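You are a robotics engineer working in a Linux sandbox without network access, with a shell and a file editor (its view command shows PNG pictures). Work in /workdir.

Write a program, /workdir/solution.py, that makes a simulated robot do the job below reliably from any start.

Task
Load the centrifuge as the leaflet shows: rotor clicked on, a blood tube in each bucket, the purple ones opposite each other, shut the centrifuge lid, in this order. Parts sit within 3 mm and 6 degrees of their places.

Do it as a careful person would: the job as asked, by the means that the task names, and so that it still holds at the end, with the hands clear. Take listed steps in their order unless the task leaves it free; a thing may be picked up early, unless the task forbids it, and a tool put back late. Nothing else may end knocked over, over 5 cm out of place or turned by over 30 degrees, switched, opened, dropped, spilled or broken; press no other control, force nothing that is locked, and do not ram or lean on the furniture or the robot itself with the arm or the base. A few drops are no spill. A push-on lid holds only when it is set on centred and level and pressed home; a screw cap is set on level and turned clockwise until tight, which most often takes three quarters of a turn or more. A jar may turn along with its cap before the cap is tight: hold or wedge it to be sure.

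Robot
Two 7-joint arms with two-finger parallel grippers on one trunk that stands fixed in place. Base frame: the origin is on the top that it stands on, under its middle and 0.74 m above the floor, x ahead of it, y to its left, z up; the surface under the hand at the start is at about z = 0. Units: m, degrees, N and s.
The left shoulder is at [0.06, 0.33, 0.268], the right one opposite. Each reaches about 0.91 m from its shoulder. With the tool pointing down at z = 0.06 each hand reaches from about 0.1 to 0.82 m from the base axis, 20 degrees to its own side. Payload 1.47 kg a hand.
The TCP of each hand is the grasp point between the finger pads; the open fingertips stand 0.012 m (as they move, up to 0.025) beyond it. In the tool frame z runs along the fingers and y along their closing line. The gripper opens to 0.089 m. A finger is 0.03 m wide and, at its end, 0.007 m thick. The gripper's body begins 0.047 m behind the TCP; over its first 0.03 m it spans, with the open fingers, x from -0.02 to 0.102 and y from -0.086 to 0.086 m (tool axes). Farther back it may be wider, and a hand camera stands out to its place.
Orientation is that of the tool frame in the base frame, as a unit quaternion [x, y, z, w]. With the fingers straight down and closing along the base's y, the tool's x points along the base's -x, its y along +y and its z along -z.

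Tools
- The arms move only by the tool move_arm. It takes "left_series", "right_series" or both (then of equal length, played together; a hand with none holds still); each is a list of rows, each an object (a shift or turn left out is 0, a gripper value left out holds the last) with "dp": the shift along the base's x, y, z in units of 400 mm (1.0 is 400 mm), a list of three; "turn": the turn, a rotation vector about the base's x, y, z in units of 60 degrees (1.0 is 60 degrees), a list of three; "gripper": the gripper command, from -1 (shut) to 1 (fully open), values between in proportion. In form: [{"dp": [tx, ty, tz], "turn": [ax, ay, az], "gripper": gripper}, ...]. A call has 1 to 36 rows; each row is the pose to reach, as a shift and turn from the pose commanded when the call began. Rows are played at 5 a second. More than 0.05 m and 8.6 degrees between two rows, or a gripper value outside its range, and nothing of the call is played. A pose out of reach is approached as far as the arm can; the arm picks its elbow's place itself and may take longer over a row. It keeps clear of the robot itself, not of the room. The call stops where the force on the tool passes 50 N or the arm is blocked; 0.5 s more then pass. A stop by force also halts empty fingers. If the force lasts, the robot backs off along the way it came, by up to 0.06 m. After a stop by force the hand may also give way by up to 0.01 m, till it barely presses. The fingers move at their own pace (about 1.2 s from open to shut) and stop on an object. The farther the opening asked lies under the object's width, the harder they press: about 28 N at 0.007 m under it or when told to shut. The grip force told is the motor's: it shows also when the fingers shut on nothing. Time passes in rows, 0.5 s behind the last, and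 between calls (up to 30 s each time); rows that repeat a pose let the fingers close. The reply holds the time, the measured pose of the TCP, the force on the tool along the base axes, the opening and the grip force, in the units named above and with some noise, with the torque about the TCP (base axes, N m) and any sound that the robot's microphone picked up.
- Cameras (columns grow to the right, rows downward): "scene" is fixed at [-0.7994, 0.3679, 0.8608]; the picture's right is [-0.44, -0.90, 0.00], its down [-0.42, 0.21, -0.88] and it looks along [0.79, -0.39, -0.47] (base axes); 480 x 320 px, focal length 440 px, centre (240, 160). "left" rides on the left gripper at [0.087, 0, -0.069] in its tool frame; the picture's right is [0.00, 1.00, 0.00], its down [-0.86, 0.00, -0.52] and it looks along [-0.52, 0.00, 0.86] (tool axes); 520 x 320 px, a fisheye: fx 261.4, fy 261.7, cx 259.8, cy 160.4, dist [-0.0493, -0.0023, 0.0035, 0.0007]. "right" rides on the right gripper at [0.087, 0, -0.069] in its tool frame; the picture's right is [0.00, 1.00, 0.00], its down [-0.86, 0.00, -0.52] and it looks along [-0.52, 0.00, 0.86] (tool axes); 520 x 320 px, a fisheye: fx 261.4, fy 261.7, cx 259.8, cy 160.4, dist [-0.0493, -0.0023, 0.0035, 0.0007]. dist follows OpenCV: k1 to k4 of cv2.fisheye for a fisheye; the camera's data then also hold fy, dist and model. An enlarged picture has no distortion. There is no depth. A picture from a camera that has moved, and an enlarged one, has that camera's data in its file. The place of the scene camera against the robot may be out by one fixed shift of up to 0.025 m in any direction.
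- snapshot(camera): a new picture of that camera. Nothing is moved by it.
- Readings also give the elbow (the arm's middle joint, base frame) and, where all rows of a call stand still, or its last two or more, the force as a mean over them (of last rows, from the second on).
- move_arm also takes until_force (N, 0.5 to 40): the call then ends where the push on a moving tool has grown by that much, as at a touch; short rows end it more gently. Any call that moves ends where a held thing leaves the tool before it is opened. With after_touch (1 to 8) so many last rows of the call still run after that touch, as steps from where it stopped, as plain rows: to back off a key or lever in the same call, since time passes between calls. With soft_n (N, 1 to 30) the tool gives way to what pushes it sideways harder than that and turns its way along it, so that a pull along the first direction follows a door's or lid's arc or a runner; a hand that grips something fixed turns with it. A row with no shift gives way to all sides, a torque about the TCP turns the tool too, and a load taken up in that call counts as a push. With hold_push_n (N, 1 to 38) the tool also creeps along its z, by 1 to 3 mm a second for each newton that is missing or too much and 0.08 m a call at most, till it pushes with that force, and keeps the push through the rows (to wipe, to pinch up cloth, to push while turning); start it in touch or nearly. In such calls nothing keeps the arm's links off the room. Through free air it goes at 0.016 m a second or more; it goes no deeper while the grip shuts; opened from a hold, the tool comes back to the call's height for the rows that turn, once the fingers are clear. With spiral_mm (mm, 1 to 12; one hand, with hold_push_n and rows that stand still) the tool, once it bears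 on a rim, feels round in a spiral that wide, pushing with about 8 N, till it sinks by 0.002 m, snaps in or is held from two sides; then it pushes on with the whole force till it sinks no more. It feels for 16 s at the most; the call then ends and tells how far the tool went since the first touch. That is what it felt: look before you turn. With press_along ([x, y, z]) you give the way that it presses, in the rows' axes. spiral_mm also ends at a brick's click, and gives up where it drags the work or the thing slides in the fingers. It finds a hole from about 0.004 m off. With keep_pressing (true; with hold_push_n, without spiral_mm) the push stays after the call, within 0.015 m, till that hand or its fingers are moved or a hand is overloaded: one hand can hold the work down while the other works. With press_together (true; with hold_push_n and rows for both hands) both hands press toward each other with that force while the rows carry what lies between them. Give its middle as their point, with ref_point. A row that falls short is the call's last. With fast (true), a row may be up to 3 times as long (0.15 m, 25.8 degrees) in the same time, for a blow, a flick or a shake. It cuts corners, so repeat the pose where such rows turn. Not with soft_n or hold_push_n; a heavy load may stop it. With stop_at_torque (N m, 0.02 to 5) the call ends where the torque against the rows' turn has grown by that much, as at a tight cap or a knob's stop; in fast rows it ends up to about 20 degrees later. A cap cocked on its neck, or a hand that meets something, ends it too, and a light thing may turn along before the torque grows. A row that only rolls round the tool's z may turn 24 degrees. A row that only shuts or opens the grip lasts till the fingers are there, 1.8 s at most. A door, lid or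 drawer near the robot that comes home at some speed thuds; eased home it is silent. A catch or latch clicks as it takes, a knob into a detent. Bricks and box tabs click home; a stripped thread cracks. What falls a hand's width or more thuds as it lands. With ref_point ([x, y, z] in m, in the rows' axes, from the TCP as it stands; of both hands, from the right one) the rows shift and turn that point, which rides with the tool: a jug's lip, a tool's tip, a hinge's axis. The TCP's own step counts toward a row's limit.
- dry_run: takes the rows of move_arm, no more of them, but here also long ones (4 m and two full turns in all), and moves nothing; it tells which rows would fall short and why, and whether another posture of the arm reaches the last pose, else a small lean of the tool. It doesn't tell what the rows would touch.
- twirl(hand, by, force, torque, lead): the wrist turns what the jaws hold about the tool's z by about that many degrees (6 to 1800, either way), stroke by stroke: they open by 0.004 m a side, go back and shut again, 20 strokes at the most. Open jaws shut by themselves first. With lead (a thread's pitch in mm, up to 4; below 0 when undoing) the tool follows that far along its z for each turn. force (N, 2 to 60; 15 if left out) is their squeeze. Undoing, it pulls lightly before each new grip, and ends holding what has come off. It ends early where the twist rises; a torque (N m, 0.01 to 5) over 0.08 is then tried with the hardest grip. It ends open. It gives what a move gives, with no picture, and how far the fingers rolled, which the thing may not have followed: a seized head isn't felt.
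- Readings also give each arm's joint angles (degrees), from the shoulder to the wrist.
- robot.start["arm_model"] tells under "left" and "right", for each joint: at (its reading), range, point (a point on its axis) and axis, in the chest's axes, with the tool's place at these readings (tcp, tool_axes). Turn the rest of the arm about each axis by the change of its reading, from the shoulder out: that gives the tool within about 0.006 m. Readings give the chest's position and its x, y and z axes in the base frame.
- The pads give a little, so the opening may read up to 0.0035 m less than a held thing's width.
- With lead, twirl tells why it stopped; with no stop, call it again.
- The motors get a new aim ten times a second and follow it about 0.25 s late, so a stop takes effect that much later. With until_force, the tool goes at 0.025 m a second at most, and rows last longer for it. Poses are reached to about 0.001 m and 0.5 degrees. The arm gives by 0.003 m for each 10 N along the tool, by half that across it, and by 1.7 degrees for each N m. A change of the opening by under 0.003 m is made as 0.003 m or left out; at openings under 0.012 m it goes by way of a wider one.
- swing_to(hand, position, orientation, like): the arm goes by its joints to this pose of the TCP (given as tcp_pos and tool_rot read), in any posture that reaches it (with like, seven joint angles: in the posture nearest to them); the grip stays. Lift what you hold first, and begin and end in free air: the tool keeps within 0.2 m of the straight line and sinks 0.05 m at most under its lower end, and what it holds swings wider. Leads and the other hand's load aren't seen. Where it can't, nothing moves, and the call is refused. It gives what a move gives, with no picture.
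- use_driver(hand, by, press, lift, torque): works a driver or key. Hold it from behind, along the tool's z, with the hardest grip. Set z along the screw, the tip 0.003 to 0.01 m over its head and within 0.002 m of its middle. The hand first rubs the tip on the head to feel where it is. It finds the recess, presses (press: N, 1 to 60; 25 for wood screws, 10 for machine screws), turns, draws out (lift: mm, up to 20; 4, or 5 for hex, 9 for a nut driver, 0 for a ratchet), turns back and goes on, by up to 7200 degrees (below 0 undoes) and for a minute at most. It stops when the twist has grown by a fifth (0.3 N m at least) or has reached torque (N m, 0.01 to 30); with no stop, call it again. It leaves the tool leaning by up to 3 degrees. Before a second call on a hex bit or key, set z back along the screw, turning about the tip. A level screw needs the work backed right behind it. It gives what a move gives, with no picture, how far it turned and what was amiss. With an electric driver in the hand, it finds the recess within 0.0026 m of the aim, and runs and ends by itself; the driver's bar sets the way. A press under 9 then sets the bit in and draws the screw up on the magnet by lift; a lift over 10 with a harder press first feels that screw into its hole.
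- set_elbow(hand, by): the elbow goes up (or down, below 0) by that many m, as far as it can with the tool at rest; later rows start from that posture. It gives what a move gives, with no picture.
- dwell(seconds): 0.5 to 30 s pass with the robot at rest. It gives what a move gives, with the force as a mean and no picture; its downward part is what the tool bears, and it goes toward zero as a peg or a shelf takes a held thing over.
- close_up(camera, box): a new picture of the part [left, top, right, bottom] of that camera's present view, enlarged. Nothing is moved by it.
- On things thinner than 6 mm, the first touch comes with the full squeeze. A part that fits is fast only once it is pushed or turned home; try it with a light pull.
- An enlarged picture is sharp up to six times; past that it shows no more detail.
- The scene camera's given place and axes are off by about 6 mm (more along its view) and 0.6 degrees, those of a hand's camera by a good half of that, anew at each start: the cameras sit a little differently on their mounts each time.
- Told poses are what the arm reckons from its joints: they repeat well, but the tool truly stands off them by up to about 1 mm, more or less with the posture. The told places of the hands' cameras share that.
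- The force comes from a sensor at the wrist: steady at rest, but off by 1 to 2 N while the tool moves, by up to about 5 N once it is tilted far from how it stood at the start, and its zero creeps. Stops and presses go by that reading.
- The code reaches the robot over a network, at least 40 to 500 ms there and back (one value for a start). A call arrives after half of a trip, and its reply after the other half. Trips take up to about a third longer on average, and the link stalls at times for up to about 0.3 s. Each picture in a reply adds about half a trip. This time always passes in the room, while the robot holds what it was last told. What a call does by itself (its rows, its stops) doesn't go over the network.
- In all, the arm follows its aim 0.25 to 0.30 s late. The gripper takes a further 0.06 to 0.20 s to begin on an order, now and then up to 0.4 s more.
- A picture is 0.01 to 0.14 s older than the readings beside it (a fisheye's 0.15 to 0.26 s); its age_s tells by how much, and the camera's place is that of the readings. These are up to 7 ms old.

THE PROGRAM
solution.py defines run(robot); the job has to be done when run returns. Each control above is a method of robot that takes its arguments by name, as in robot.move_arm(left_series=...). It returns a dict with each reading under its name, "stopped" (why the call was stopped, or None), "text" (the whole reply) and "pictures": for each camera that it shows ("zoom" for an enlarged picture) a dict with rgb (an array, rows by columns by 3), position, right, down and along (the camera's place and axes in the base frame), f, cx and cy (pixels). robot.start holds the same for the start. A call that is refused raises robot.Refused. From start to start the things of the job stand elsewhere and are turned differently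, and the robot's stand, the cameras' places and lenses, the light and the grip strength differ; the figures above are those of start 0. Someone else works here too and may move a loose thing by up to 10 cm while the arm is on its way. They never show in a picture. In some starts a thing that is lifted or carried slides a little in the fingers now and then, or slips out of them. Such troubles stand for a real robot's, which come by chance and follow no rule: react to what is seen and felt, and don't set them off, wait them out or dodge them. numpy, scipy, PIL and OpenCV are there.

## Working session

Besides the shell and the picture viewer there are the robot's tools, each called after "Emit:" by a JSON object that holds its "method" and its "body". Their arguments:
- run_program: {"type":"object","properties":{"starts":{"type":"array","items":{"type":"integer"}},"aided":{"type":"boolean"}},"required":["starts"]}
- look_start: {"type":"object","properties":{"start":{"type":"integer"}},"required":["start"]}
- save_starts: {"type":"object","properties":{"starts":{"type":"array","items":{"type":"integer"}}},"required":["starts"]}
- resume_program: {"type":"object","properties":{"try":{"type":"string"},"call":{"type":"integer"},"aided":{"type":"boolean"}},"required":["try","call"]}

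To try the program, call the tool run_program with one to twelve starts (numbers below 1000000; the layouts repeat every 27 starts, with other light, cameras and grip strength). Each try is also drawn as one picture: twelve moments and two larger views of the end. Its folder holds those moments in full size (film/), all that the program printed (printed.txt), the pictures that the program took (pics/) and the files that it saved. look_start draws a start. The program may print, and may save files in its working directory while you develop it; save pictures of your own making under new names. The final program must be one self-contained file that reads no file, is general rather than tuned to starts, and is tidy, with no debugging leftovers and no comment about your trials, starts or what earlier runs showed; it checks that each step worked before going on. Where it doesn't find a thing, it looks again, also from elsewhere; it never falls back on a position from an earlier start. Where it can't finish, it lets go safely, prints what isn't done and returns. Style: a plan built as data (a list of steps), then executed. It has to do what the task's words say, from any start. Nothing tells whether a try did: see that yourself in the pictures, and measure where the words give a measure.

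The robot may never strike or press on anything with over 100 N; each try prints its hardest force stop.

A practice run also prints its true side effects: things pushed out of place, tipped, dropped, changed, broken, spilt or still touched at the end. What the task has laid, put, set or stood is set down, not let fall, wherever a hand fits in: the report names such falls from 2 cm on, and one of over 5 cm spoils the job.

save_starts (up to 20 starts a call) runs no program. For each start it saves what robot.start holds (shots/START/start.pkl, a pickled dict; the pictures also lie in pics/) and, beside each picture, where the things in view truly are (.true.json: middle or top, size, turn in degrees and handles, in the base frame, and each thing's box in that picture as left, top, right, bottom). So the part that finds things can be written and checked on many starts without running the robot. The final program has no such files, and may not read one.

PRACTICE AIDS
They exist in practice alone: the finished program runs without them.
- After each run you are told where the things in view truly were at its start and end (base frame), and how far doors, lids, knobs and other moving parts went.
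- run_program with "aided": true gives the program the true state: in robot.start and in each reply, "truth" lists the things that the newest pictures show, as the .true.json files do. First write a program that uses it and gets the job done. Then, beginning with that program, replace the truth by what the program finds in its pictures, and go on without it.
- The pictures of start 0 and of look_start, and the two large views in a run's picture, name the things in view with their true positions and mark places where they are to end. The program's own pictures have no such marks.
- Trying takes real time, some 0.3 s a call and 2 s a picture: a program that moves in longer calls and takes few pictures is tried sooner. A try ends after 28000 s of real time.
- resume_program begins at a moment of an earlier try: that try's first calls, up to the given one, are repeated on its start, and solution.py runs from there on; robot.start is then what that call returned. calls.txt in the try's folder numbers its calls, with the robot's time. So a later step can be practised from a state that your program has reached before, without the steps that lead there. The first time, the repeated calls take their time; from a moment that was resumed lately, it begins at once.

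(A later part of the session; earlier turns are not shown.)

```bash
cd /workdir/dev; cat src/4_hand.py src/5_bench.py src/6_ways.py
```

```text
# ---------------------------------------------------------------- one hand
class Hand:
    """One arm with its gripper and camera: what it was last told, and what it last read."""

    def __init__(self, robot, side):
        self.robot, self.side = robot, side
        self.linkage = Linkage(robot.start, side)
        self.lens = robot.start["pictures"][side]
        self.fix, self.white = np.zeros(6), np.ones(3)
        self.spindle = None      # where this hand's own camera finds the spindle
        self.load = None         # the part that it holds, in the tool's frame
        self.barred = np.zeros((0, 7))       # postures that the robot has refused
        self.read(robot.start)
        self.aim = self.place, self.turn

    def read(self, reply):
        self.place = np.array(reply[f"{self.side}_tcp_pos"])
        self.turn = Rotation.from_quat(reply[f"{self.side}_tool_rot"]).as_matrix()
        self.posture = np.radians(reply[f"{self.side}_joint angles"])
        self.force = np.array(reply[f"{self.side}_ft_force"])
        self.gap = reply[f"{self.side}_finger_gap"]
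        self.stopped = reply.get("stopped")
        self.clicked = any(f"heard: {sound}" in reply.get("text", "") for sound in ("snap", "click"))

    @property
    def held(self):
        return self.load.carried(self.place, self.turn)

    def balls(self, postures=None, first_link=0):
        """Balls (x, y, z, radius) that cover this arm, as it stands or in each of the postures."""
        q = np.atleast_2d(self.posture if postures is None else postures)
        centres, radii, _, links = self.linkage.body(q, self.gap, self.load)
        keep = links >= first_link
        return np.c_[centres[:, keep].reshape(-1, 3), np.tile(radii[keep], len(q))]

    def distance(self, postures, others):
        """How near this arm comes to the other balls in each of the postures."""
        balls = self.balls(postures, 2)
        gaps = (cdist(balls[:, :3], others[:, :3]) - others[:, 3]).min(1) - balls[:, 3] - 0.004
        return gaps.reshape(len(np.atleast_2d(postures)), -1).min(1)

    def bar(self, posture):
        self.barred = np.vstack([self.barred, posture])

    def swing(self, posture):
        """Go to a posture by the joints. False if the robot refuses."""
        places, turns = self.linkage.tool(posture[None])
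        try:
            self.read(self.robot.swing_to(
                hand=self.side, position=places[0].tolist(), like=np.degrees(posture).tolist(),
                orientation=Rotation.from_matrix(turns[0]).as_quat().tolist()))
        except self.robot.Refused:
            self.bar((self.posture + posture) / 2)
            return False
        self.aim = (self.place, self.turn) if self.stopped else (places[0], turns[0])
        return True

    def series(self, poses):
        place, turn = self.aim
        rows = [{"dp": ((p - place) / 0.4).tolist(),
                 "turn": (Rotation.from_matrix(r @ turn.T).as_rotvec(degrees=True) / 60).tolist()}
                for p, r in poses]
        return {f"{self.side}_series": rows}

    def reaches(self, places):
        """Whether the robot would take the tool through these places."""
        return "fall short" not in self.robot.dry_run(**self.series((p, self.aim[1]) for p in places))["text"]

    def follow(self, poses, **options):
        """Take the tool through these poses, a row each."""
        self.read(self.robot.move_arm(**self.series(poses), **options))
        self.aim = (self.place, self.turn) if self.stopped else poses[-1]

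    def slide(self, *corners, turn=None, step=0.025, **options):
        """Take the tool straight from corner to corner, turning it on the first leg. False if stopped."""
        place, start = self.aim
        turn = start if turn is None else turn
        total = np.linalg.norm(np.diff([place, *corners], axis=0), axis=1).sum()
        poses, step = [], max(step, total / 30)
        for corner in corners:
            twist = Rotation.from_matrix(turn @ start.T).as_rotvec()
            count = int(max(np.linalg.norm(corner - place) / step, np.linalg.norm(twist) / 0.1)) + 1
            poses += [(place + s * (corner - place), Rotation.from_rotvec(s * twist).as_matrix() @ start)
                      for s in np.arange(1, count + 1) / count]
            place, start = corner, turn
        self.follow(poses, **options)
        return not self.stopped

    def open(self, gap):
        command = float(np.clip(2 * gap / 0.089 - 1, -1, 1))
        self.read(self.robot.move_arm(**{f"{self.side}_series": [{"gripper": command}]}))

    def view_from(self, place, turn):
        """The geometry of a wide picture taken with the tool at this pose."""
        right, down, along = (turn @ CAMERA_AXES).T
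        picture = dict(self.lens, position=place + turn @ CAMERA_PLACE, right=right, down=down, along=along)
        return View(picture, self.fix)

    def look(self):
        return View(self.robot.snapshot(camera=self.side)["pictures"][self.side], self.fix, self.white)

    def zoom(self, point, half):
        """An enlarged picture of all that lies within half of the point."""
        wide = self.view_from(self.place, self.turn)
        reach = min(half / wide.pixel_size(point), wide.size[1] / 2)
        middle = np.clip(wide.project(point), reach, wide.size - reach)
        box = np.round(np.r_[middle - reach, middle + reach]).astype(int).tolist()
        return View(self.robot.close_up(camera=self.side, box=box)["pictures"]["zoom"], self.fix, self.white)


# ---------------------------------------------------------------- model of the bench
def slab(z):
    return prism((0, 0, z - 0.5), (3, 3, 0.5))


class Bench:
    """The centrifuge with what stands around it, the parts that wait and those that are in."""

    def __init__(self, spindle, degrees):
        self.spindle, self.degrees = spindle, degrees
        self.lid_angle = LID_OPEN
        self.rotor_degrees = None
        self.waiting, self.seated, self.vacated = [], [], []

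    @property
    def turn(self):
        return about(UP, self.degrees)

    def box(self, origin, centre, half, corner=0.0, tilt=0.0, hole=-1.0):
        """An obstacle in the centrifuge's frame, tilted backward about a line through origin."""
        axes = self.turn @ about(X, -tilt)
        return prism(self.spindle + self.turn @ origin + axes @ centre, half, corner, axes, hole)

    def housing(self, hole=-1.0):
        middle, half = (HOUSING_BACK + HOUSING_FRONT) / 2, (HOUSING_BACK - HOUSING_FRONT) / 2
        return [self.box(0 * UP, (0, 0, RIM_Z / 2), (HOUSING_SIDE, HOUSING_BACK, RIM_Z / 2), 0.035, hole=hole),
                self.box(0 * UP, (0, middle - half + 0.017, RIM_Z / 2), (0.1, 0.02, RIM_Z / 2), 0.02)]

    def lid(self, degrees, spare=0.0):
        """The lid at this angle; with some edge to spare, without its tab."""
        discs = [self.box(HINGE, (0, -HINGE[1], z), (r - spare, r - spare, h), r - spare, degrees)
                 for z, r, h in ((0.003, LID_RADIUS, 0.011), (0.022, 0.095, 0.014))]
        tab = self.box(HINGE, (0, -TAB_REACH, 0.002), (TAB_WIDTH / 2, 0.013, 0.007), tilt=degrees)
        return discs if spare else discs + [tab]

    def leaflet(self, behind=0.0):
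        """The room beside the centrifuge in which the leaflet leans."""
        return self.box(np.array([0.375, 0.02 + behind, 0.0]), (0, 0.1, 0.165), (0.245, 0.1, 0.165), tilt=24)

    def fixtures(self):
        walls = [self.box(0 * UP, (0, WALL_BEHIND + 0.5, 0), (3, 0.5, 3)),
                 self.box(0 * UP, (WALL_BESIDE + 0.5, 0, 0), (0.5, 3, 3))]
        return MAST + walls + [self.leaflet()]

    def from_afar(self):
        """Obstacles for long moves, which pass over all small things."""
        full_bowl = rod(self.spindle, self.spindle + 0.15 * UP, 0.06)
        return self.fixtures() + self.housing() + self.lid(self.lid_angle) + [slab(0.09), full_bowl]

    def close_by(self, without=None, floor=0.0):
        """Obstacles for short moves between the small things."""
        parts = [p for p in self.waiting + self.seated if without is None or not p.same_as(without)]
        rods = [rod(p.at(p.kind.length), p.top, p.kind.width / 2) for p in parts]
        rods += [rod(level(p.top, 0.0), level(p.top, 0.046), 0.034) for p in self.vacated if p.kind in TUBES]
        return self.fixtures() + self.housing(RIM_RADIUS) + self.lid(self.lid_angle) + [slab(floor)] + rods

    def forget(self, part):
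        self.waiting = [p for p in self.waiting if not p.same_as(part)]

    def free_spots(self, kind):
        """Places that parts were taken from and where one of this kind can stand."""
        former = {ROTOR: (ROTOR,), BUCKET: (ROTOR, BUCKET)}.get(kind, TUBES)
        return [Part(kind, level(spot.top, kind.rest_z), np.eye(3), 1.0, 0.003) for spot in self.vacated
                if spot.kind in former and all(apart(p.top, spot.top) > 2 * kind.width for p in self.waiting)]

    def screens(self):
        """What hides the bench from a camera."""
        return MAST + self.housing() + self.lid(self.lid_angle) + [self.leaflet(0.09)]

    def covers(self, points, edge=0.0):
        local = (points - self.spindle) @ self.turn
        return (np.abs(local[..., 0]) < 0.7 - edge) & (np.abs(local[..., 1] - 0.025) < 0.41 - edge)

    def cells(self):
        """Spots that cover the bench."""
        grid = np.array([(x, y, 0.05) for x in np.arange(-0.65, 0.66, 0.05) for y in np.arange(-0.35, 0.41, 0.05)])
        spots = self.spindle + grid @ self.turn.T
        return spots[distance_to(self.screens(), spots) > 0.01]

    def seat(self, kind, number, spindle):
        """The part as it sits in the end. The seats count from the one along the hinge."""
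        if kind is ROTOR:
            return Part(kind, level(spindle, kind.seat_z), self.turn)
        ring = spindle + RING_PITCH * compass(np.float64(self.rotor_degrees + 60 * number))
        return Part(kind, level(ring, kind.seat_z), np.eye(3))

    def tab(self, degrees, reach=TAB_REACH):
        return self.spindle + self.turn @ (HINGE + about(X, -degrees) @ [0, -reach, 0.002])


def in_sight(eye, points, prisms, samples):
    """Which points can be seen from the eye past the prisms."""
    rays = points[:, None] + np.linspace(0, 0.9, samples)[:, None] * (eye - points)[:, None]
    return distance_to(prisms, rays).min(1) > 0.004


def past_balls(eye, points, balls):
    """Which points can be seen from the eye past the balls."""
    balls = balls[np.linalg.norm(balls[:, :3] - eye, axis=1) > 0.05]
    lengths, rays = np.linalg.norm(points - eye, axis=1), unit(points - eye)
    along = np.clip(rays @ (balls[:, :3] - eye).T, 0, lengths[:, None])
    misses = np.linalg.norm(eye + along[..., None] * rays[:, None] - balls[:, :3], axis=2)
    return (misses > balls[:, 3] + 0.003).all(1)


def coverage(view, cells, screens):
    """How well a wide picture shows each of the cells, from 0 to 1."""
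    pixels = view.project(cells)
    worth = np.clip((0.75 - np.linalg.norm(cells - view.place, axis=1)) / 0.35, 0, 1) * view.shows(pixels)
    worth[(pixels[:, 1] > 0.62 * view.size[1]) & (np.abs(pixels[:, 0] - view.centre[0]) > 40)] = 0
    if worth.any():
        worth[worth > 0] *= in_sight(view.place, cells[worth > 0], screens, 14)
    return worth


# ---------------------------------------------------------------- choosing postures
TAB_GRIP_REACH, PAD_BACK = 0.247, 0.008
LID_ANGLES = np.linspace(LID_OPEN, 0.0, 6)


@dataclass(frozen=True)
class Grips:
    """The ways of holding the tool that are tried together."""
    yaw_step: float
    leans: tuple         # about the closing line
    rolls: tuple         # across it: a bucket tips along as the fingers shut
    offsets: tuple       # of the pads from the part, toward the camera
    rise: float          # of the pads above their usual place
    retreats: tuple      # how far the part is lifted, and then drawn back along the tool
    swivels: tuple       # of the elbow
    play: float          # of the open fingers, as a share of the usual
    least_room: float

    def gap(self, kind):
        return kind.width + self.play * (0.018 if kind in TUBES else 0.026)


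USUAL = Grips(yaw_step=15.0, leans=(0, 8, -8, 18, -18, 30, -30), rolls=(0,), offsets=(0.0,), rise=0.0,
              retreats=((0.05, 0.05),), swivels=(0, -0.5, 0.5, -1, 1), play=1.0, least_room=0.012)
AWKWARD = Grips(yaw_step=7.5, leans=(0, -6, -12, 12, -20, 20, -28, 35, -36, -45, 50, 65), rolls=(0, -15, 15),
                offsets=(0.0, -0.007, 0.007), rise=0.003, retreats=((0.05, 0.05), (0.015, 0.11)),
                swivels=(0, -0.5, 0.5, -1, 1, -2.4, 2.4, -2.9, 2.9), play=0.55, least_room=0.005)


@dataclass
class Way:
    """A short run of tool poses, the postures that reach them and what speaks against it."""
    hand: Hand = None
    cost: float = np.inf
    places: np.ndarray = None
    turns: np.ndarray = None
    postures: np.ndarray = None
    goal: Part = None        # the part that it leads to, or the place for the load
    grips: Grips = USUAL

    def __bool__(self):
        return bool(np.isfinite(self.cost))


def cheapest(ways):
    return min(ways, key=lambda way: way.cost, default=Way())


def best_way(hand, spaces, places, turns, extra=0.0, shunned=(), grips=USUAL, goal=None):
    """The best of several runs of poses (run, pose), each pose judged in its own space.

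    Runs with the camera on a shunned side, or near a pose that the robot refused, count as worse.
    """
    def crowding(rooms):
        return 60 * np.maximum(0, 0.05 - rooms) + 200 * np.maximum(0, 0.014 - rooms)

    linkage = hand.linkage
    room = np.min([space.hand_room(places[:, k], turns[:, k]) for k, space in enumerate(spaces)], 0)
    costs = extra + crowding(room) + sum(2 * np.maximum(turns[:, 0, :, 0] @ side, 0) ** 2 for side in shunned)
    for place, turn in zip(*linkage.tool(hand.barred)):
        unlike = (((places - place) / 0.012) ** 2).sum(2) + (((turns - turn) / 0.4) ** 2).sum((2, 3))
        costs += 12 * np.exp(-unlike.min(1))
    runs = [run for run in np.argsort(costs) if room[run] > grips.least_room][:120]
    runs, swivels = np.repeat(runs, len(grips.swivels)).astype(int), np.tile(grips.swivels, len(runs))
    postures, rooms = np.zeros((len(runs), len(spaces), 7)), np.ones(len(runs))
    alive = np.arange(len(runs))
    for k, space in enumerate(spaces):
        if len(alive):
            seed = postures[alive, k - 1] if k else None
            q, holds = linkage.solve(places[runs[alive], k], turns[runs[alive], k], swivels[alive], seed)
            postures[alive, k], alive = q, alive[holds]
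        if len(alive):
            rooms[alive] = np.minimum(rooms[alive], space.clearances(postures[alive, k])[:, 0])
            alive = alive[rooms[alive] > grips.least_room]
    if not len(alive):
        return Way()
    q, runs = postures[alive], runs[alive]
    slack = np.minimum(q - linkage.limits[:, 0], linkage.limits[:, 1] - q).min((1, 2))
    straight_wrist = np.maximum(0, 0.3 - np.abs(q[:, :, 5]).min(1))
    effort = np.abs(q[:, 0] - hand.posture) @ [0.1, 0.1, 0.1, 0.1, 0.2, 0.1, 0.15]
    costs = (costs[runs] + 1.2 * np.abs(swivels[alive]) + crowding(rooms[alive])
             + 3 * np.maximum(0, 0.25 - slack) + 3 * straight_wrist + effort)
    best = costs.argmin()
    return Way(hand, float(costs[best]), places[runs[best]], turns[runs[best]], q[best], goal, grips)


def grip_pose(part, turn):
    """Where the TCP is when the pads lie on the part with the tool turned like this."""
    pads = part.at(part.kind.grip_depth - PAD_BACK)
    return pads - (fingertip(part.kind.width) - PAD_BACK) * turn[..., 2]


def in_tool_frame(part, place, turn):
    return part.carried(-turn.T @ place, turn.T)


def gripped(part, place, turn):
    """The part in the tool's frame, once the pads have centred it and lined it up with them."""
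    load, depth = in_tool_frame(part, place, turn), part.kind.grip_depth - PAD_BACK
    axis = unit(load.axes[:, 2] * [1, 0, 1])
    tip = Rotation.align_vectors([axis], [load.axes[:, 2]])[0].as_matrix()
    return replace(load, top=load.at(depth) * [1, 0, 1] + depth * axis, axes=tip @ load.axes)


def narrow_gap(kind):
    return kind.width + (0.02 if kind is ROTOR else 0.011)


def way_to_take(hand, space, part, lean, grips, extra, shunned):
    """Over the part, near it, at it, and with it lifted, drawn back and clear of all small things."""
    kind = part.kind
    tries = product(np.arange(0, 360, grips.yaw_step), grips.rolls if kind is BUCKET else (0,), grips.offsets,
                    ((0.09, 0.05),) if kind in TUBES else grips.retreats)
    yaws, rolls, offsets, lifts, backs = np.array([np.hstack(row) for row in tries]).T
    turns = np.array([tool_down(yaw, lean) @ about(X, roll) for yaw, roll in zip(yaws, rolls)])
    at = grip_pose(part, turns) + offsets[:, None] * compass(yaws) + grips.rise * UP
    near, lift = at - backs[:, None] * turns[:, :, 2], np.outer(lifts, UP)
    over = level(near, np.maximum(near[:, 2], 0.135))
    clear = level(near, np.maximum(near[:, 2] + lifts, at[:, 2] + 0.11))
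    places = np.stack([over, near, at, at + lift, near + lift, clear], 1)
    laden = replace(space, gap=kind.width, load=gripped(part, grip_pose(part, tool_down(0, lean)), tool_down(0, lean)))
    extra = extra + np.abs(rolls) / 8 + 150 * np.abs(offsets) + 1.5 * (lifts < 0.05)
    return best_way(hand, [space] * 5 + [laden], places, np.repeat(turns[:, None], 6, 1), extra, shunned, grips, part)


def way_to_seat(hand, space, load, seat, clear_z, shunned):
    """With the load's foot at a clear height, half way down, and with the load in its place."""
    spins = np.arange(0, 360, 60.0 if seat.kind is ROTOR else USUAL.yaw_step)
    turns = np.array([about(UP, spin) @ seat.axes @ load.axes.T for spin in spins])
    at = seat.top - turns @ load.top
    rise = (clear_z + seat.kind.length - seat.top[2]) * UP
    places = np.stack([at + rise, at + rise / 2, at], 1)
    return best_way(hand, [space] * 3, places, np.repeat(turns[:, None], 3, 1), shunned=shunned, goal=seat)


def way_to_shut(hand, spaces, bench):
    """Over the open lid's tab, then with the tab between the pads at each of the lid's angles."""
    places, turns, extra = [], [], []
    for side in (-90, 90):
        for first in (0, 20, -20, 40, -40):
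            for last in (0, 15, -15, 30, -30):
                run = [tool_down(bench.degrees + side, lean) for lean in np.linspace(first, last, len(LID_ANGLES))]
                at = [tab_grip(bench, angle, turn) for angle, turn in zip(LID_ANGLES, run)]
                places.append([at[0] - 0.06 * run[0][:, 2], *at, at[-1] + 0.09 * UP])
                turns.append([run[0], *run, run[-1]])
                extra.append((abs(first) + 2 * abs(last)) / 40)
    return best_way(hand, [spaces[0], *spaces, spaces[-1]], np.array(places), np.array(turns), np.array(extra))


def tab_grip(bench, angle, turn):
    return bench.tab(angle, TAB_GRIP_REACH) - (fingertip(TAB_WIDTH) - 0.007) * turn[:, 2]


def rolls_over(hand, space, target):
    """Postures that differ by the last joint alone, with the fingers pointing at the target."""
    linkage = hand.linkage
    outward, rolls = heading(target - linkage.shoulder), np.radians(np.linspace(-135, 135, 13))
    tries = np.array([(lean, aside, distance, swivel) for lean in (0, 12, 25, 40, 55) for aside in (0, -40, 40)
                      for distance in (0.1, 0.14, 0.2) for swivel in USUAL.swivels if lean or not aside])
    turns = np.array([tool_down(outward + aside, lean) for lean, aside, _, _ in tries])
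    q, holds = linkage.solve(target - tries[:, 2:3] * turns[:, :, 2], turns, tries[:, 3])
    sweeps = np.repeat(q[holds, None], len(rolls), 1)
    sweeps[:, :, 6] = rolls if hand.posture[6] < 0 else -rolls
    rooms = np.array([space.clearance(sweep).min() for sweep in sweeps])
    if not (rooms > 0.02).any():
        return None
    costs = np.abs(tries[holds]) @ [0.04, 0.005, 10, 1] + 80 * np.maximum(0, 0.04 - rooms) + 100 * (rooms <= 0.02)
    return sweeps[costs.argmin(), ::4]


def raised_postures(hand, count=900):
    """A spread of postures in which the arm stands tall and takes up little room."""
    chance = np.random.default_rng(0)
    q = np.tile(hand.posture, (count, 1))
    q[:, 0] += chance.normal(0, 1.1, count)
    q[:, 1:5] = chance.uniform([-0.7, -0.9, 0.7, 0.0], [0.8, 0.9, 1.6, 0.0], (count, 4))
    q[:, 5] = np.pi - q[:, 1] - q[:, 3] - chance.uniform(0, 0.7, count)
    return q[hand.linkage.within_limits(q)]


def legs(linkage, start, goal):
    """The straight way of the joints, cut into legs on which the tool keeps near the chord."""
    places = linkage.tool(np.linspace(start, goal, 9))[0]
    astray = np.linalg.norm(places - np.linspace(places[0], places[-1], 9), axis=1).max()
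    dip = places[[0, -1], 2].min() - places[:, 2].min()
    if astray < 0.09 and dip < 0.025 and np.abs(goal - start).max() < 3.3:
        return [goal]
    return legs(linkage, start, (start + goal) / 2) + legs(linkage, (start + goal) / 2, goal)
```

```bash
cd /workdir/dev; sed -n 1,300p src/7_job.py
```

```text
# ---------------------------------------------------------------- the job
STILL = np.zeros(3)
FEELS = np.array([(0, 0), (4, 0), (-4, 0), (0, 4), (0, -4), (8, 0), (-8, 0)]) / 1000     # along the pads, across


class Job:
    """Both hands at the bench, and the steps that they can carry out."""

    def __init__(self, robot):
        self.robot = robot
        self.hands = [Hand(robot, side) for side in ("left", "right")]
        self.bench = None
        self.last_hand = None
        self.cells = self.unseen = None
        self.failures = []       # place and tool turn of each look or grasp that came to nothing
        self.doubted = None      # the seat that may or may not be filled

    def other(self, hand):
        return self.hands[1 - self.hands.index(hand)]

    @property
    def workers(self):
        """The hands that reach the centrifuge."""
        return [hand for hand in self.hands if hand.spindle is not None]

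    # ------------------------------------------------------------ getting about
    def column(self, hand):
        """Balls that cover what an arm cannot move out of the way."""
        return hand.balls()[:(hand.linkage.balls[:, 0] <= 1).sum()]

    def far_space(self, hand, other=None):
        prisms = self.bench.from_afar() if self.bench else MAST + [slab(0.4)]
        other = self.other(hand).balls() if other is None else other
        return Space(hand.linkage, np.array(prisms), other, max(hand.gap, 0.03), hand.load)

    def near_space(self, hand, gap, prisms):
        return Space(hand.linkage, np.array(prisms), self.column(self.other(hand)), gap, precise=True)

    def shunned(self, place):
        """The sides from which something has failed at this place."""
        return [turn[:, 0] for where, turn in self.failures if apart(where, place) < 0.02]

    def check_load(self, hand):
        """Raise if the fingers have lost what they held."""
        where = hand.held
        hand.open(0.0)
        if hand.gap < where.kind.width - 0.005:
            hand.load = None
            self.miss(where.top, 0.2)
            raise Trouble(f"the {where.kind.name} slipped out of the fingers")

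    def check_move(self, hand):
        """Raise if the last move was stopped."""
        reason = hand.stopped
        if reason and hand.load:
            self.check_load(hand)
        if reason:
            raise Trouble(reason)

    def go(self, hand, goal):
        for _ in range(4):
            route = self.far_space(hand).route(hand.posture, goal, hand.barred)
            if route is None:
                break
            for posture in [p for a, b in zip([hand.posture, *route], route) for p in legs(hand.linkage, a, b)]:
                if not hand.swing(posture):
                    break
                self.check_move(hand)
            else:
                return
        hand.bar(goal)
        raise Trouble(f"no free way for the {hand.side} arm")

    def make_way(self, hand, postures):
        """Raise the other arm out of the way if it is near where this one is going."""
        idle = self.other(hand)
        wanted = hand.balls(np.vstack([np.linspace(hand.posture, postures[0], 4)[1:], postures]), 2)
        now = idle.distance(idle.posture, wanted)[0]
        if now > 0.1:
            return
        space, parks = self.far_space(idle), raised_postures(idle)
        rooms = space.clearance(parks)
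        parks, rooms = parks[rooms > 0.02], rooms[rooms > 0.02]
        distances, places = idle.distance(parks, wanted), idle.linkage.tool(parks)[0]
        from_bowl, stretch = (np.linalg.norm((places - p)[:, :2], axis=1)
                              for p in (self.bench.spindle, idle.linkage.shoulder))
        merits = (3 * np.minimum(distances, 0.12) + np.minimum(distances, 0.2) + 6 * np.minimum(rooms, 0.05)
                  + 0.4 * np.minimum(from_bowl, 0.5) - 0.4 * np.maximum(stretch - 0.35, 0)
                  - 0.04 * np.abs(parks - idle.posture).max(1))
        for best in np.argsort(-merits)[:4]:
            if distances[best] > now + 0.02 and space.route(idle.posture, parks[best], idle.barred):
                return self.go(idle, parks[best])

    def approach(self, hand, postures):
        """Bring the hand to the first of the postures, with all of them free of the other arm."""
        self.make_way(hand, postures)
        if hand.distance(postures, self.other(hand).balls()).min() < 0.004:
            hand.bar(postures[0])
            raise Trouble("the other arm is in the way")
        self.go(hand, postures[0])
        self.last_hand = hand

    # ------------------------------------------------------------ finding things
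    def find_centrifuge(self):
        views = [View(self.robot.start["pictures"][hand.side]) for hand in self.hands]
        found = [spot_bowl(view) for view in views]
        for hand, roll in [(hand, roll) for roll in (0.0, 2.0, -2.0, 1.0, -1.0) for hand in self.hands]:
            if max(score for _, score in found) > 0.55:
                break
            self.go(hand, np.r_[hand.posture[:6], roll])
            views.append(hand.look())
            found.append(spot_bowl(views[-1]))
        spindle, score = max(found, key=lambda f: f[1])
        if score < 0.45:
            raise Trouble("the centrifuge is not in sight")
        self.bench = Bench(spindle, spot_heading(views, spindle))

    def measure_with(self, hand):
        """Picture the bowl from four sides, which also trues this hand's camera."""
        bench = self.bench
        bowl = bench.spindle + RIM_Z * UP
        postures = rolls_over(hand, self.far_space(hand, self.column(self.other(hand))), bowl)
        if postures is None:
            raise Trouble("the bowl is out of reach")
        self.approach(hand, postures)
        pictures = []
        for posture in postures:
            if not pictures or hand.swing(posture):
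                self.check_move(hand)
                pictures.append(hand.zoom(bowl, 0.15).picture)
        fix, spindle, degrees, share = fit_centrifuge(pictures, bench.spindle, bench.degrees)
        if share < 0.4:
            raise Trouble("the bowl does not look as it should")
        hand.fix, hand.spindle = fix, spindle
        hand.white = housing_white([View(p, fix) for p in pictures], spindle)
        if len(self.workers) == 1:
            bench.spindle, bench.degrees = spindle, degrees

    def measure_centrifuge(self):
        for hand in 2 * sorted(self.hands, key=lambda h: apart(h.linkage.shoulder, self.bench.spindle)):
            try:
                if hand.spindle is None:
                    self.measure_with(hand)
            except Trouble as trouble:
                print(f"measuring with the {hand.side} hand: {trouble}")
        if not self.workers:
            raise Trouble("no hand reaches the centrifuge")

    def survey(self, hand, view, balls=None):
        """Bring the list of waiting parts up to date with a wide picture."""
        bench, screens = self.bench, self.bench.screens()
        balls = np.vstack([h.balls() for h in self.hands]) if balls is None else balls

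        def visible(part):
            points = np.array([part.top, part.at(0.02), part.at(0.05)])
            clear = in_sight(view.place, points, screens, 70) & past_balls(view.place, points, balls)
            return bench.covers(part.top) and clear[:2].all() and (clear[2] or part.kind is not BUCKET)

        shown = coverage(view, self.cells, screens)
        bench_light = np.median(view.value("light", self.cells[shown > 0])) if shown.any() else np.inf
        for kind in STOCK:
            found = [part for part in spot_standing(view, kind) if visible(part)]
            for part in found if kind is BUCKET else ():
                part.score *= 1 - 0.75 * like_a_hole(view, part, bench_light)
            for known in [part for part in bench.waiting if part.kind is kind]:
                twin = min(found, key=lambda p: apart(p.top, known.top), default=None)
                if twin and apart(twin.top, known.top) < min(0.024, twin.doubt + known.doubt):
                    found.remove(twin)
                    known.score = max(known.score, twin.score)
                    if twin.doubt < known.doubt:
                        known.top, known.doubt = twin.top, twin.doubt
                elif coverage(view, known.top[None], screens)[0] > 0.7 and visible(known):
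                    known.score -= 0.3
            bench.waiting += found
        bench.waiting = [part for part in bench.waiting if part.score > 0.15]
        self.unseen *= 1 - 0.85 * shown

    def miss(self, place, spread):
        """Something should lie near this place: look there first."""
        self.unseen += 3 * np.exp(-0.5 * (np.linalg.norm((self.cells - place)[:, :2], axis=1) / spread) ** 2)

    @cached_property
    def vantages(self):
        """Postures to look from: hand, posture, and how well each cell shows from there."""
        found, screens = [], self.bench.screens()
        for hand in self.hands:
            poses = [(level(hand.linkage.shoulder, z) + radius * compass(bearing), tool_down(bearing + yaw, 15))
                     for bearing in np.arange(-150.0, 151.0, 25.0) for yaw in (0, 75, -75, 130, -130)
                     for radius, z in ((0.24, 0.33), (0.4, 0.33), (0.55, 0.27))]
            places, turns = (np.array(column) for column in zip(*poses))
            postures, holds = hand.linkage.solve(places, turns)
            holds &= self.far_space(hand, self.column(self.other(hand))).clearance(postures) > 0.04
            found += [(hand, q, coverage(hand.view_from(p, r), self.cells, screens))
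                      for q, p, r in zip(postures[holds], places[holds], turns[holds])]
        return found

    def search(self):
        """Take a wide picture of the part of the bench that has been seen least."""
        def merit(vantage):
            hand, posture, shown = vantage
            effort = np.abs(posture - hand.posture).max() + 1.5 * (hand is not self.last_hand)
            return shown @ self.unseen / (1 + 0.12 * effort)

        best = max(range(len(self.vantages)), key=lambda i: merit(self.vantages[i]))
        hand, posture, _ = self.vantages.pop(best)
        self.approach(hand, posture[None])
        self.survey(hand, hand.look())

    def survey_bench(self):
        bench = self.bench
        self.cells = bench.cells()
        self.unseen = np.where(np.linalg.norm(self.cells - bench.spindle, axis=1) < 0.5, 1.0, 0.2)
        for hand in self.hands:
            at_start = [h.balls(np.radians(self.robot.start[f"{h.side}_joint angles"])) for h in self.hands]
            self.survey(hand, View(hand.lens, hand.fix, hand.white), np.vstack(at_start))
        for _ in range(6):
            sure = [part.kind for part in bench.waiting if part.score > 0.62]
            if all(sure.count(kind) >= count for kind, count in STOCK.items()):
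                break
            self.search()

    # ------------------------------------------------------------ taking a part
    def room_to_take(self, hand, part, grips):
        floor = part.kind.rest_z - part.kind.grip_depth - 0.012 if grips is USUAL else 0.0
        return self.near_space(hand, grips.gap(part.kind), self.bench.close_by(part, min(floor, LOW_THINGS_Z)))

    def plan_grasp(self, part, number, grips):
        """The best way to take this part such that the same hand can seat it, or at least move it."""
        best = Way()
        for lean, hand in product(grips.leans, self.workers):
            extra = abs(lean) / 16 + 0.8 * (hand is not self.last_hand)
            if extra >= best.cost:
                continue
            space = self.room_to_take(hand, part, grips)
            way = way_to_take(hand, space, part, lean, grips, extra, self.shunned(part.top))
            if way.cost < best.cost:
                load = gripped(part, way.places[2], way.turns[2])
                onward = self.plan_seating(hand, load, number)
                way.cost += onward.cost if onward or grips is USUAL else 10 + self.plan_parking(hand, load).cost
                best = cheapest([best, way])
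        return best

    def plan_placing(self, hand, load, place, clear_z):
        space = self.near_space(hand, narrow_gap(load.kind), self.bench.close_by())
        return way_to_seat(hand, space, load, place, clear_z, self.shunned(place.top))

    def plan_seating(self, hand, load, number):
        return self.plan_placing(hand, load, self.bench.seat(load.kind, number, hand.spindle), 0.162)

    def plan_parking(self, hand, load):
        return cheapest(self.plan_placing(hand, load, spot, 0.115) for spot in self.bench.free_spots(load.kind))

    def choose(self, kind, number):
        """The way to a waiting part of this kind, easy ones first. Looks around if there is none."""
        def trust(part):
            return min(part.score, 0.7) - 0.1 * len(self.shunned(part.top))

        for looks in range(12):
            parts = [p for p in self.bench.waiting if p.kind is kind and trust(p) >= (0.55 if looks < 3 else 0)]
            parts.sort(key=lambda p: (p.score <= 0.75, 0.2 * apart(p.top, self.last_hand.linkage.shoulder) - trust(p)))
            sure = [part for part in parts if part.score > 0.75]
            for grips, some in ((USUAL, sure), (AWKWARD, sure), (USUAL, parts[len(sure):]), (AWKWARD, parts[len(sure):])):
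                for part in some:
                    way = self.plan_grasp(part, number, grips) if grips is USUAL or part.score > 0.55 else Way()
                    if way:
                        return way
            self.search()
        raise Trouble(f"no {kind.name} found within reach")

    def examine(self, hand, part):
        """The part as a close picture shows it, or None if it does not stand there."""
        kind = part.kind
        view = hand.zoom(part.at(0.02), 0.08 if kind is ROTOR else 0.05)
        guesses = [p for p in spot_standing(view, kind) if apart(p.top, part.top) < 0.024]
        freedoms = [(X, STILL, 0.01), (Y, STILL, 0.01)] + [(STILL, UP, 10)] * (kind is ROTOR)
        for guess in guesses[:2]:
            away = unit(level(guess.top - view.place, 0.0))
            offsets = np.outer([0, -0.005, -0.01, 0.005], away)
            seen, share = fit_from_around(view, guess, freedoms[:2], hand.gap, offsets)
            if kind is ROTOR:
                seen, share = fit_part(view, turn_rotor(view, seen), freedoms, hand.gap)
            if share > 0.55:
                return replace(seen, score=1.0, doubt=0.003)
        return None

    def take(self, kind, number):
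        """Go to a part, see that it and the room around it are as planned, and pick it up."""
        bench = self.bench
        for _ in range(8):
            way = self.choose(kind, number)
            hand, part = way.hand, replace(way.goal)
            hand.open(way.grips.gap(kind))
            self.approach(hand, way.postures)
            self.survey(hand, hand.look())
            seen = self.examine(hand, part)
            bench.forget(part)
            if seen is None:
                self.failures.append((part.top, hand.turn))
                self.miss(part.top, 0.08)
                continue
```

```bash
cd /workdir/dev; sed -n 300,560p src/7_job.py; cat devlog.py
```

```text
                continue
            places = way.places + seen.top - part.top
            room = self.room_to_take(hand, seen, way.grips).hand_room(places, way.turns).min()
            if apart(seen.top, part.top) < 0.012 and room > 0.6 * way.grips.least_room:
                if hand.reaches(places):
                    self.grasp(hand, seen, places, way.grips)
                    return hand
                hand.bar(way.postures[2])
            bench.waiting.append(seen)
        raise Trouble(f"no {kind.name} could be taken where it seemed to be")

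    def grasp(self, hand, part, places, grips):
        kind = part.kind
        over, near, at, *retreat = places
        hand.slide(over)
        if hand.slide(near, at, step=0.005, until_force=6):
            hand.open(0.0)
        if abs(hand.gap - kind.width + 0.001) > 0.004:
            hand.open(grips.gap(kind))
            hand.slide(near, over)
            self.failures.append((part.top, hand.turn))
            self.miss(part.top, 0.08)
            self.survey(hand, hand.look())
            raise Trouble(f"the fingers missed the {kind.name}")
        hand.load = gripped(part, hand.place, hand.turn)
        if grips is USUAL:
            self.bench.vacated.append(part)
        hand.slide(*retreat)
        self.check_move(hand)

    # ------------------------------------------------------------ putting a part in its place
    def examine_load(self, hand):
        """See how the part lies in the fingers now."""
        kind = hand.load.kind
        view = hand.zoom(hand.held.at(0.03), 0.07 if kind is ROTOR else 0.05)
        x, y, z = view.tool_turn.T
        held = hand.load.carried(view.tool_place, view.tool_turn)
        freedoms = [(y, STILL, 0.0003), (held.axes[:, 2], STILL, 0.005)]
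        seen, share = fit_part(view, held, freedoms, hand.gap)
        if share > 0.5:
            hand.load = in_tool_frame(seen, view.tool_place, view.tool_turn)

    def lower(self, hand, way):
        """Lower the held part into its place until it bears, feeling around if it meets an edge."""
        kind, place = hand.load.kind, way.goal
        axes = way.turns[0] @ hand.load.axes
        self.examine_load(hand)
        turn = axes @ hand.load.axes.T
        at, across = place.top - turn @ hand.load.top, turn[:, 1]
        hand.slide(level(at, way.places[0, 2]), turn=turn)
        self.check_move(hand)
        for feel in FEELS:
            if feel.any():
                free_z = max(hand.place[2] + 0.005, at[2] + kind.plunge + 0.004)
                hand.slide(level(hand.place, free_z), level(at + feel @ [np.cross(across, UP), across], free_z))
            for force in (4, 7, 10):
                hand.slide(level(hand.aim[0], at[2] - 0.005), step=0.004, until_force=force)
                if hand.place[2] < at[2] + 0.005:
                    break
            self.check_load(hand)
            if hand.place[2] < at[2] + 0.012:
                return
        hand.slide(level(hand.place, way.places[0, 2]))
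        self.failures.append((place.top, hand.turn))
        raise Trouble(f"the {kind.name} did not go into its place")

    def let_go(self, hand, height):
        hand.open(narrow_gap(hand.load.kind))
        hand.load = None
        hand.slide(level(hand.place, height))

    def set_down(self, hand):
        """Put the held part on a spot that has become free, to be taken anew."""
        way = self.plan_parking(hand, hand.load)
        if not way:
            raise Trouble(f"there is no place to set the {hand.load.kind.name} down")
        self.approach(hand, way.postures)
        self.lower(hand, way)
        self.let_go(hand, way.places[0, 2])
        self.bench.waiting.append(way.goal)

    def click_on(self, hand):
        """Press the rotor down until it snaps on, then try it with a light pull."""
        for force in (30, 38):
            hand.slide(hand.place - 0.028 * UP, step=0.001, until_force=force)
            snapped = hand.clicked
            hand.slide(hand.place)
            pressed = hand.place
            hand.slide(pressed + 0.008 * UP, step=0.001, until_force=5)
            fast = hand.place[2] < pressed[2] + 0.004
            hand.slide(pressed)
            if snapped or fast:
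                return
        hand.slide(hand.place + 0.08 * UP)
        raise Trouble("the rotor did not snap on")

    def check_seat(self, hand, seat):
        """Look whether the part sits in its seat, and note it if it does."""
        kind = seat.kind
        view = hand.zoom(seat.at(0.02), 0.075 if kind is ROTOR else 0.04)
        freedoms = [(X, STILL, 0.0015), (Y, STILL, 0.0015)] + [(UP, STILL, 0.003)] * (kind is not BUCKET)
        if kind is ROTOR:
            seat, freedoms = turn_rotor(view, seat), freedoms + [(STILL, UP, 10)]
        seen, share = fit_part(view, seat, freedoms, hand.gap, [(mouth_marks, "dark")] * (kind is BUCKET))
        if share < 0.45 or np.linalg.norm(seen.top - seat.top) > 0.004:
            self.failures.append((seat.top, hand.turn))
            return False
        if kind is ROTOR:
            self.bench.rotor_degrees = self.bench.degrees + wrap(heading(seen.axes[:, 0]) - self.bench.degrees, 60)
        self.bench.seated.append(seat)
        self.doubted = None
        return True

    def look_again(self, kind, number):
        """With empty hands, look at a seat from another side."""
        for hand in self.hands:
            if hand.load:
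                self.set_down(hand)
        load = Part(kind, 0.01 * UP, tool_down(0))
        way = cheapest(self.plan_seating(hand, load, number) for hand in self.workers)
        if not way:
            return False
        way.hand.open(0.05)
        self.approach(way.hand, way.postures[:1])
        return self.check_seat(way.hand, way.goal)

    def fetch(self, kind, number):
        """Get a part into a hand that can seat it, setting it down in between if need be."""
        for _ in range(3):
            hand = next((h for h in self.hands if h.load), None) or self.take(kind, number)
            way = self.plan_seating(hand, hand.load, number)
            if way:
                self.approach(hand, way.postures)
                return hand, way
            self.set_down(hand)
        raise Trouble(f"the {kind.name} cannot be brought to its seat")

    def load(self, kind, number):
        if self.doubted and self.look_again(kind, number):
            return
        self.doubted = None
        hand, way = self.fetch(kind, number)
        self.doubted = way.goal
        self.lower(hand, way)
        if kind is ROTOR:
            self.click_on(hand)
        self.let_go(hand, 0.215)
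        if not self.check_seat(hand, way.goal):
            raise Trouble(f"the {kind.name} is not seen in its seat")

    # ------------------------------------------------------------ the lid, and the end
    def plan_shutting(self, hand):
        bench = self.bench
        bench.spindle = hand.spindle
        fixed = bench.fixtures() + [slab(0.0), bench.box(0 * UP, (0, 0, 0.05), (0.12, 0.145, 0.055))]
        spaces = [self.near_space(hand, 0.075, fixed + bench.lid(angle, spare=0.012)) for angle in LID_ANGLES]
        return way_to_shut(hand, spaces, bench)

    def lid_angle(self, hand, expected):
        """The lid's angle as a close picture shows it; a wide one if it is not as expected."""
        angle = spot_lid(hand.zoom(self.bench.tab(expected), 0.06), self.bench)
        return spot_lid(hand.look(), self.bench) if angle is None else angle

    def ease_lid(self, hand, way, opening):
        """Take the lid by the sides of its tab and bring it down. True if the latch was heard."""
        bench = self.bench
        leans = Slerp(LID_ANGLES[::-1], Rotation.from_matrix(way.turns[-2:0:-1]))
        angles = opening - (opening - 4) * np.sin(np.linspace(0, np.pi / 2, 31)) ** 2
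        poses = [(tab_grip(bench, a, r), r) for a, r in zip(angles, leans(angles).as_matrix())]
        (at, turn), heard = poses[0], False
        hand.slide(at - 0.06 * turn[:, 2], turn=turn)
        if hand.slide(at, step=0.005, until_force=6):
            hand.open(TAB_WIDTH - 0.003)
            hand.follow(poses[1:])
            heard = hand.clicked
        if not hand.stopped and not heard:
            hand.slide(way.places[-2] - 0.004 * UP, turn=way.turns[-2], step=0.001, until_force=12)
            heard = hand.clicked
        hand.open(0.075)
        hand.slide(hand.place - 0.09 * hand.turn[:, 2])
        return heard

    def press_lid(self, hand, way):
        """Press on the tab of the lowered lid with shut fingers. True if the latch was heard."""
        hand.open(0.0)
        hand.slide(way.places[-1], turn=way.turns[-1])
        hand.slide(way.places[-2] - 0.01 * UP, step=0.004, until_force=25)
        heard = hand.clicked
        hand.slide(way.places[-1])
        return heard

    def shut_lid(self):
        bench = self.bench
        way = cheapest(self.plan_shutting(hand) for hand in self.workers)
        if not way:
            raise Trouble("the lid is out of reach")
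        hand = way.hand
        bench.spindle = hand.spindle
        hand.open(0.075)
        self.approach(hand, way.postures)
        angle, latched = self.lid_angle(hand, bench.lid_angle), False
        if angle is None or angle > 20:
            latched = self.ease_lid(hand, way, min(angle or LID_OPEN, LID_OPEN))
            angle = self.lid_angle(hand, 0.0)
        if not latched and (angle is None or angle <= 20):
            latched = self.press_lid(hand, way)
            angle = self.lid_angle(hand, 0.0)
        if not (latched if angle is None else angle < (8 if latched else 3)):
            raise Trouble("the lid is not shut")
        bench.lid_angle = 0.0

    def stand_clear(self):
        """Set down what is still held and raise both hands."""
        for hand in self.hands:
            if hand.load:
                self.set_down(hand)
            if hand.place[2] < 0.28:
                hand.slide(level(hand.place, 0.3), step=0.005, until_force=10)


@dataclass(frozen=True)
class Step:
    words: str
    action: callable
    arguments: tuple = ()


PLAN = [
    Step("find the centrifuge", Job.find_centrifuge),
    Step("measure the centrifuge", Job.measure_centrifuge),
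    Step("look for the parts", Job.survey_bench),
    Step("click the rotor on", Job.load, (ROTOR, 0)),
    *(Step(f"hang a bucket in ring {n + 1}", Job.load, (BUCKET, n)) for n in range(6)),
    *(Step(f"put a red tube in bucket {n + 1}", Job.load, (RED, n)) for n in (1, 2, 4, 5)),
    *(Step(f"put a purple tube in bucket {n + 1}", Job.load, (PURPLE, n)) for n in (0, 3)),
    Step("shut the lid", Job.shut_lid),
    Step("take the hands away", Job.stand_clear),
]


def carry_out(job, step, attempts=6):
    for _ in range(attempts):
        try:
            step.action(job, *step.arguments)
            return True
        except Trouble as trouble:
            print(f"{step.words}: {trouble}")
    return False


def run(robot):
    job = Job(robot)
    for index, step in enumerate(PLAN):
        if not carry_out(job, step):
            carry_out(job, PLAN[-1])
            print("Not done: " + "; ".join(later.words for later in PLAN[index:-1] or [step]))
            return
    print("The centrifuge is loaded and shut.")


# ================================================================ development only
import pickle, time, traceback
LOG = []
class Spy:
    def __init__(s, robot):
        s.r = robot; s.start = robot.start; s.Refused = robot.Refused; s.n = 0; s.t = 0; s.truth = robot.start.get("truth")
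    def __getattr__(s, name):
        def call(**kw):
            s.n += 1
            try: r = getattr(s.r, name)(**kw)
            except s.r.Refused as e:
                LOG.append(("refused", s.n, name, kw, str(e))); raise
            s.t = r.get("t", s.t); s.truth = r.get("truth", s.truth)
            LOG.append(("call", s.n, name, kw, {k: v for k, v in r.items() if k != "pictures"}, {k: {a: b for a, b in p.items() if a != "rgb"} for k, p in r["pictures"].items()}))
            return r
        return call
def _wrap(name, describe):
    old = globals()[name]
    def new(*a, **k):
        r = old(*a, **k); LOG.append((name, SPY.n, describe(a, k, r))); return r
    globals()[name] = new
def _p(p): return dict(kind=p.kind.name, top=p.top.copy(), axes=p.axes.copy(), score=p.score)
_wrap("fit_part", lambda a, k, r: dict(guess=_p(a[1]), seen=_p(r[0]), share=r[1], free=len(a[2]), gap=a[3], tool=(a[0].tool_place, a[0].tool_turn), white=a[0].white))
_wrap("fit_centrifuge", lambda a, k, r: r)
def _method(name):
    old = getattr(Job, name)
    def new(self, *a, **k):
        LOG.append(("enter", SPY.n, name, [x.side if isinstance(x, Hand) else x.name if isinstance(x, Kind) else x if isinstance(x, int) else None for x in a]))
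        r = old(self, *a, **k)
        if name == "survey": LOG.append(("waiting", SPY.n, [_p(p) for p in self.bench.waiting]))
        if name == "choose": LOG.append(("chosen", SPY.n, _p(r.goal), r.hand.side, r.cost, r.turns[0]))
        return r
    setattr(Job, name, new)
for _n in "survey search choose examine grasp lower let_go examine_load click_on check_seat look_again shut_lid ease_lid press_lid make_way set_down".split():
    if hasattr(Job, _n): _method(_n)
_run, _print = run, print
def print(*a):
    LOG.append(("print", SPY.n, " ".join(map(str, a)))); _print(f"[{SPY.n} {SPY.t:.0f}s]", *a)
def run(robot):
    global SPY
    SPY = Spy(robot); t = time.time()
    try: _run(SPY)
    except Exception: print(" ".join(l.strip() for l in traceback.format_exc().split("\n") if "~" not in l and "^" not in l)[-450:])
    finally:
        pickle.dump(LOG, open("log.pkl", "wb")); print(f"real {time.time()-t:.0f}s cpu {time.process_time():.0f}s")
```

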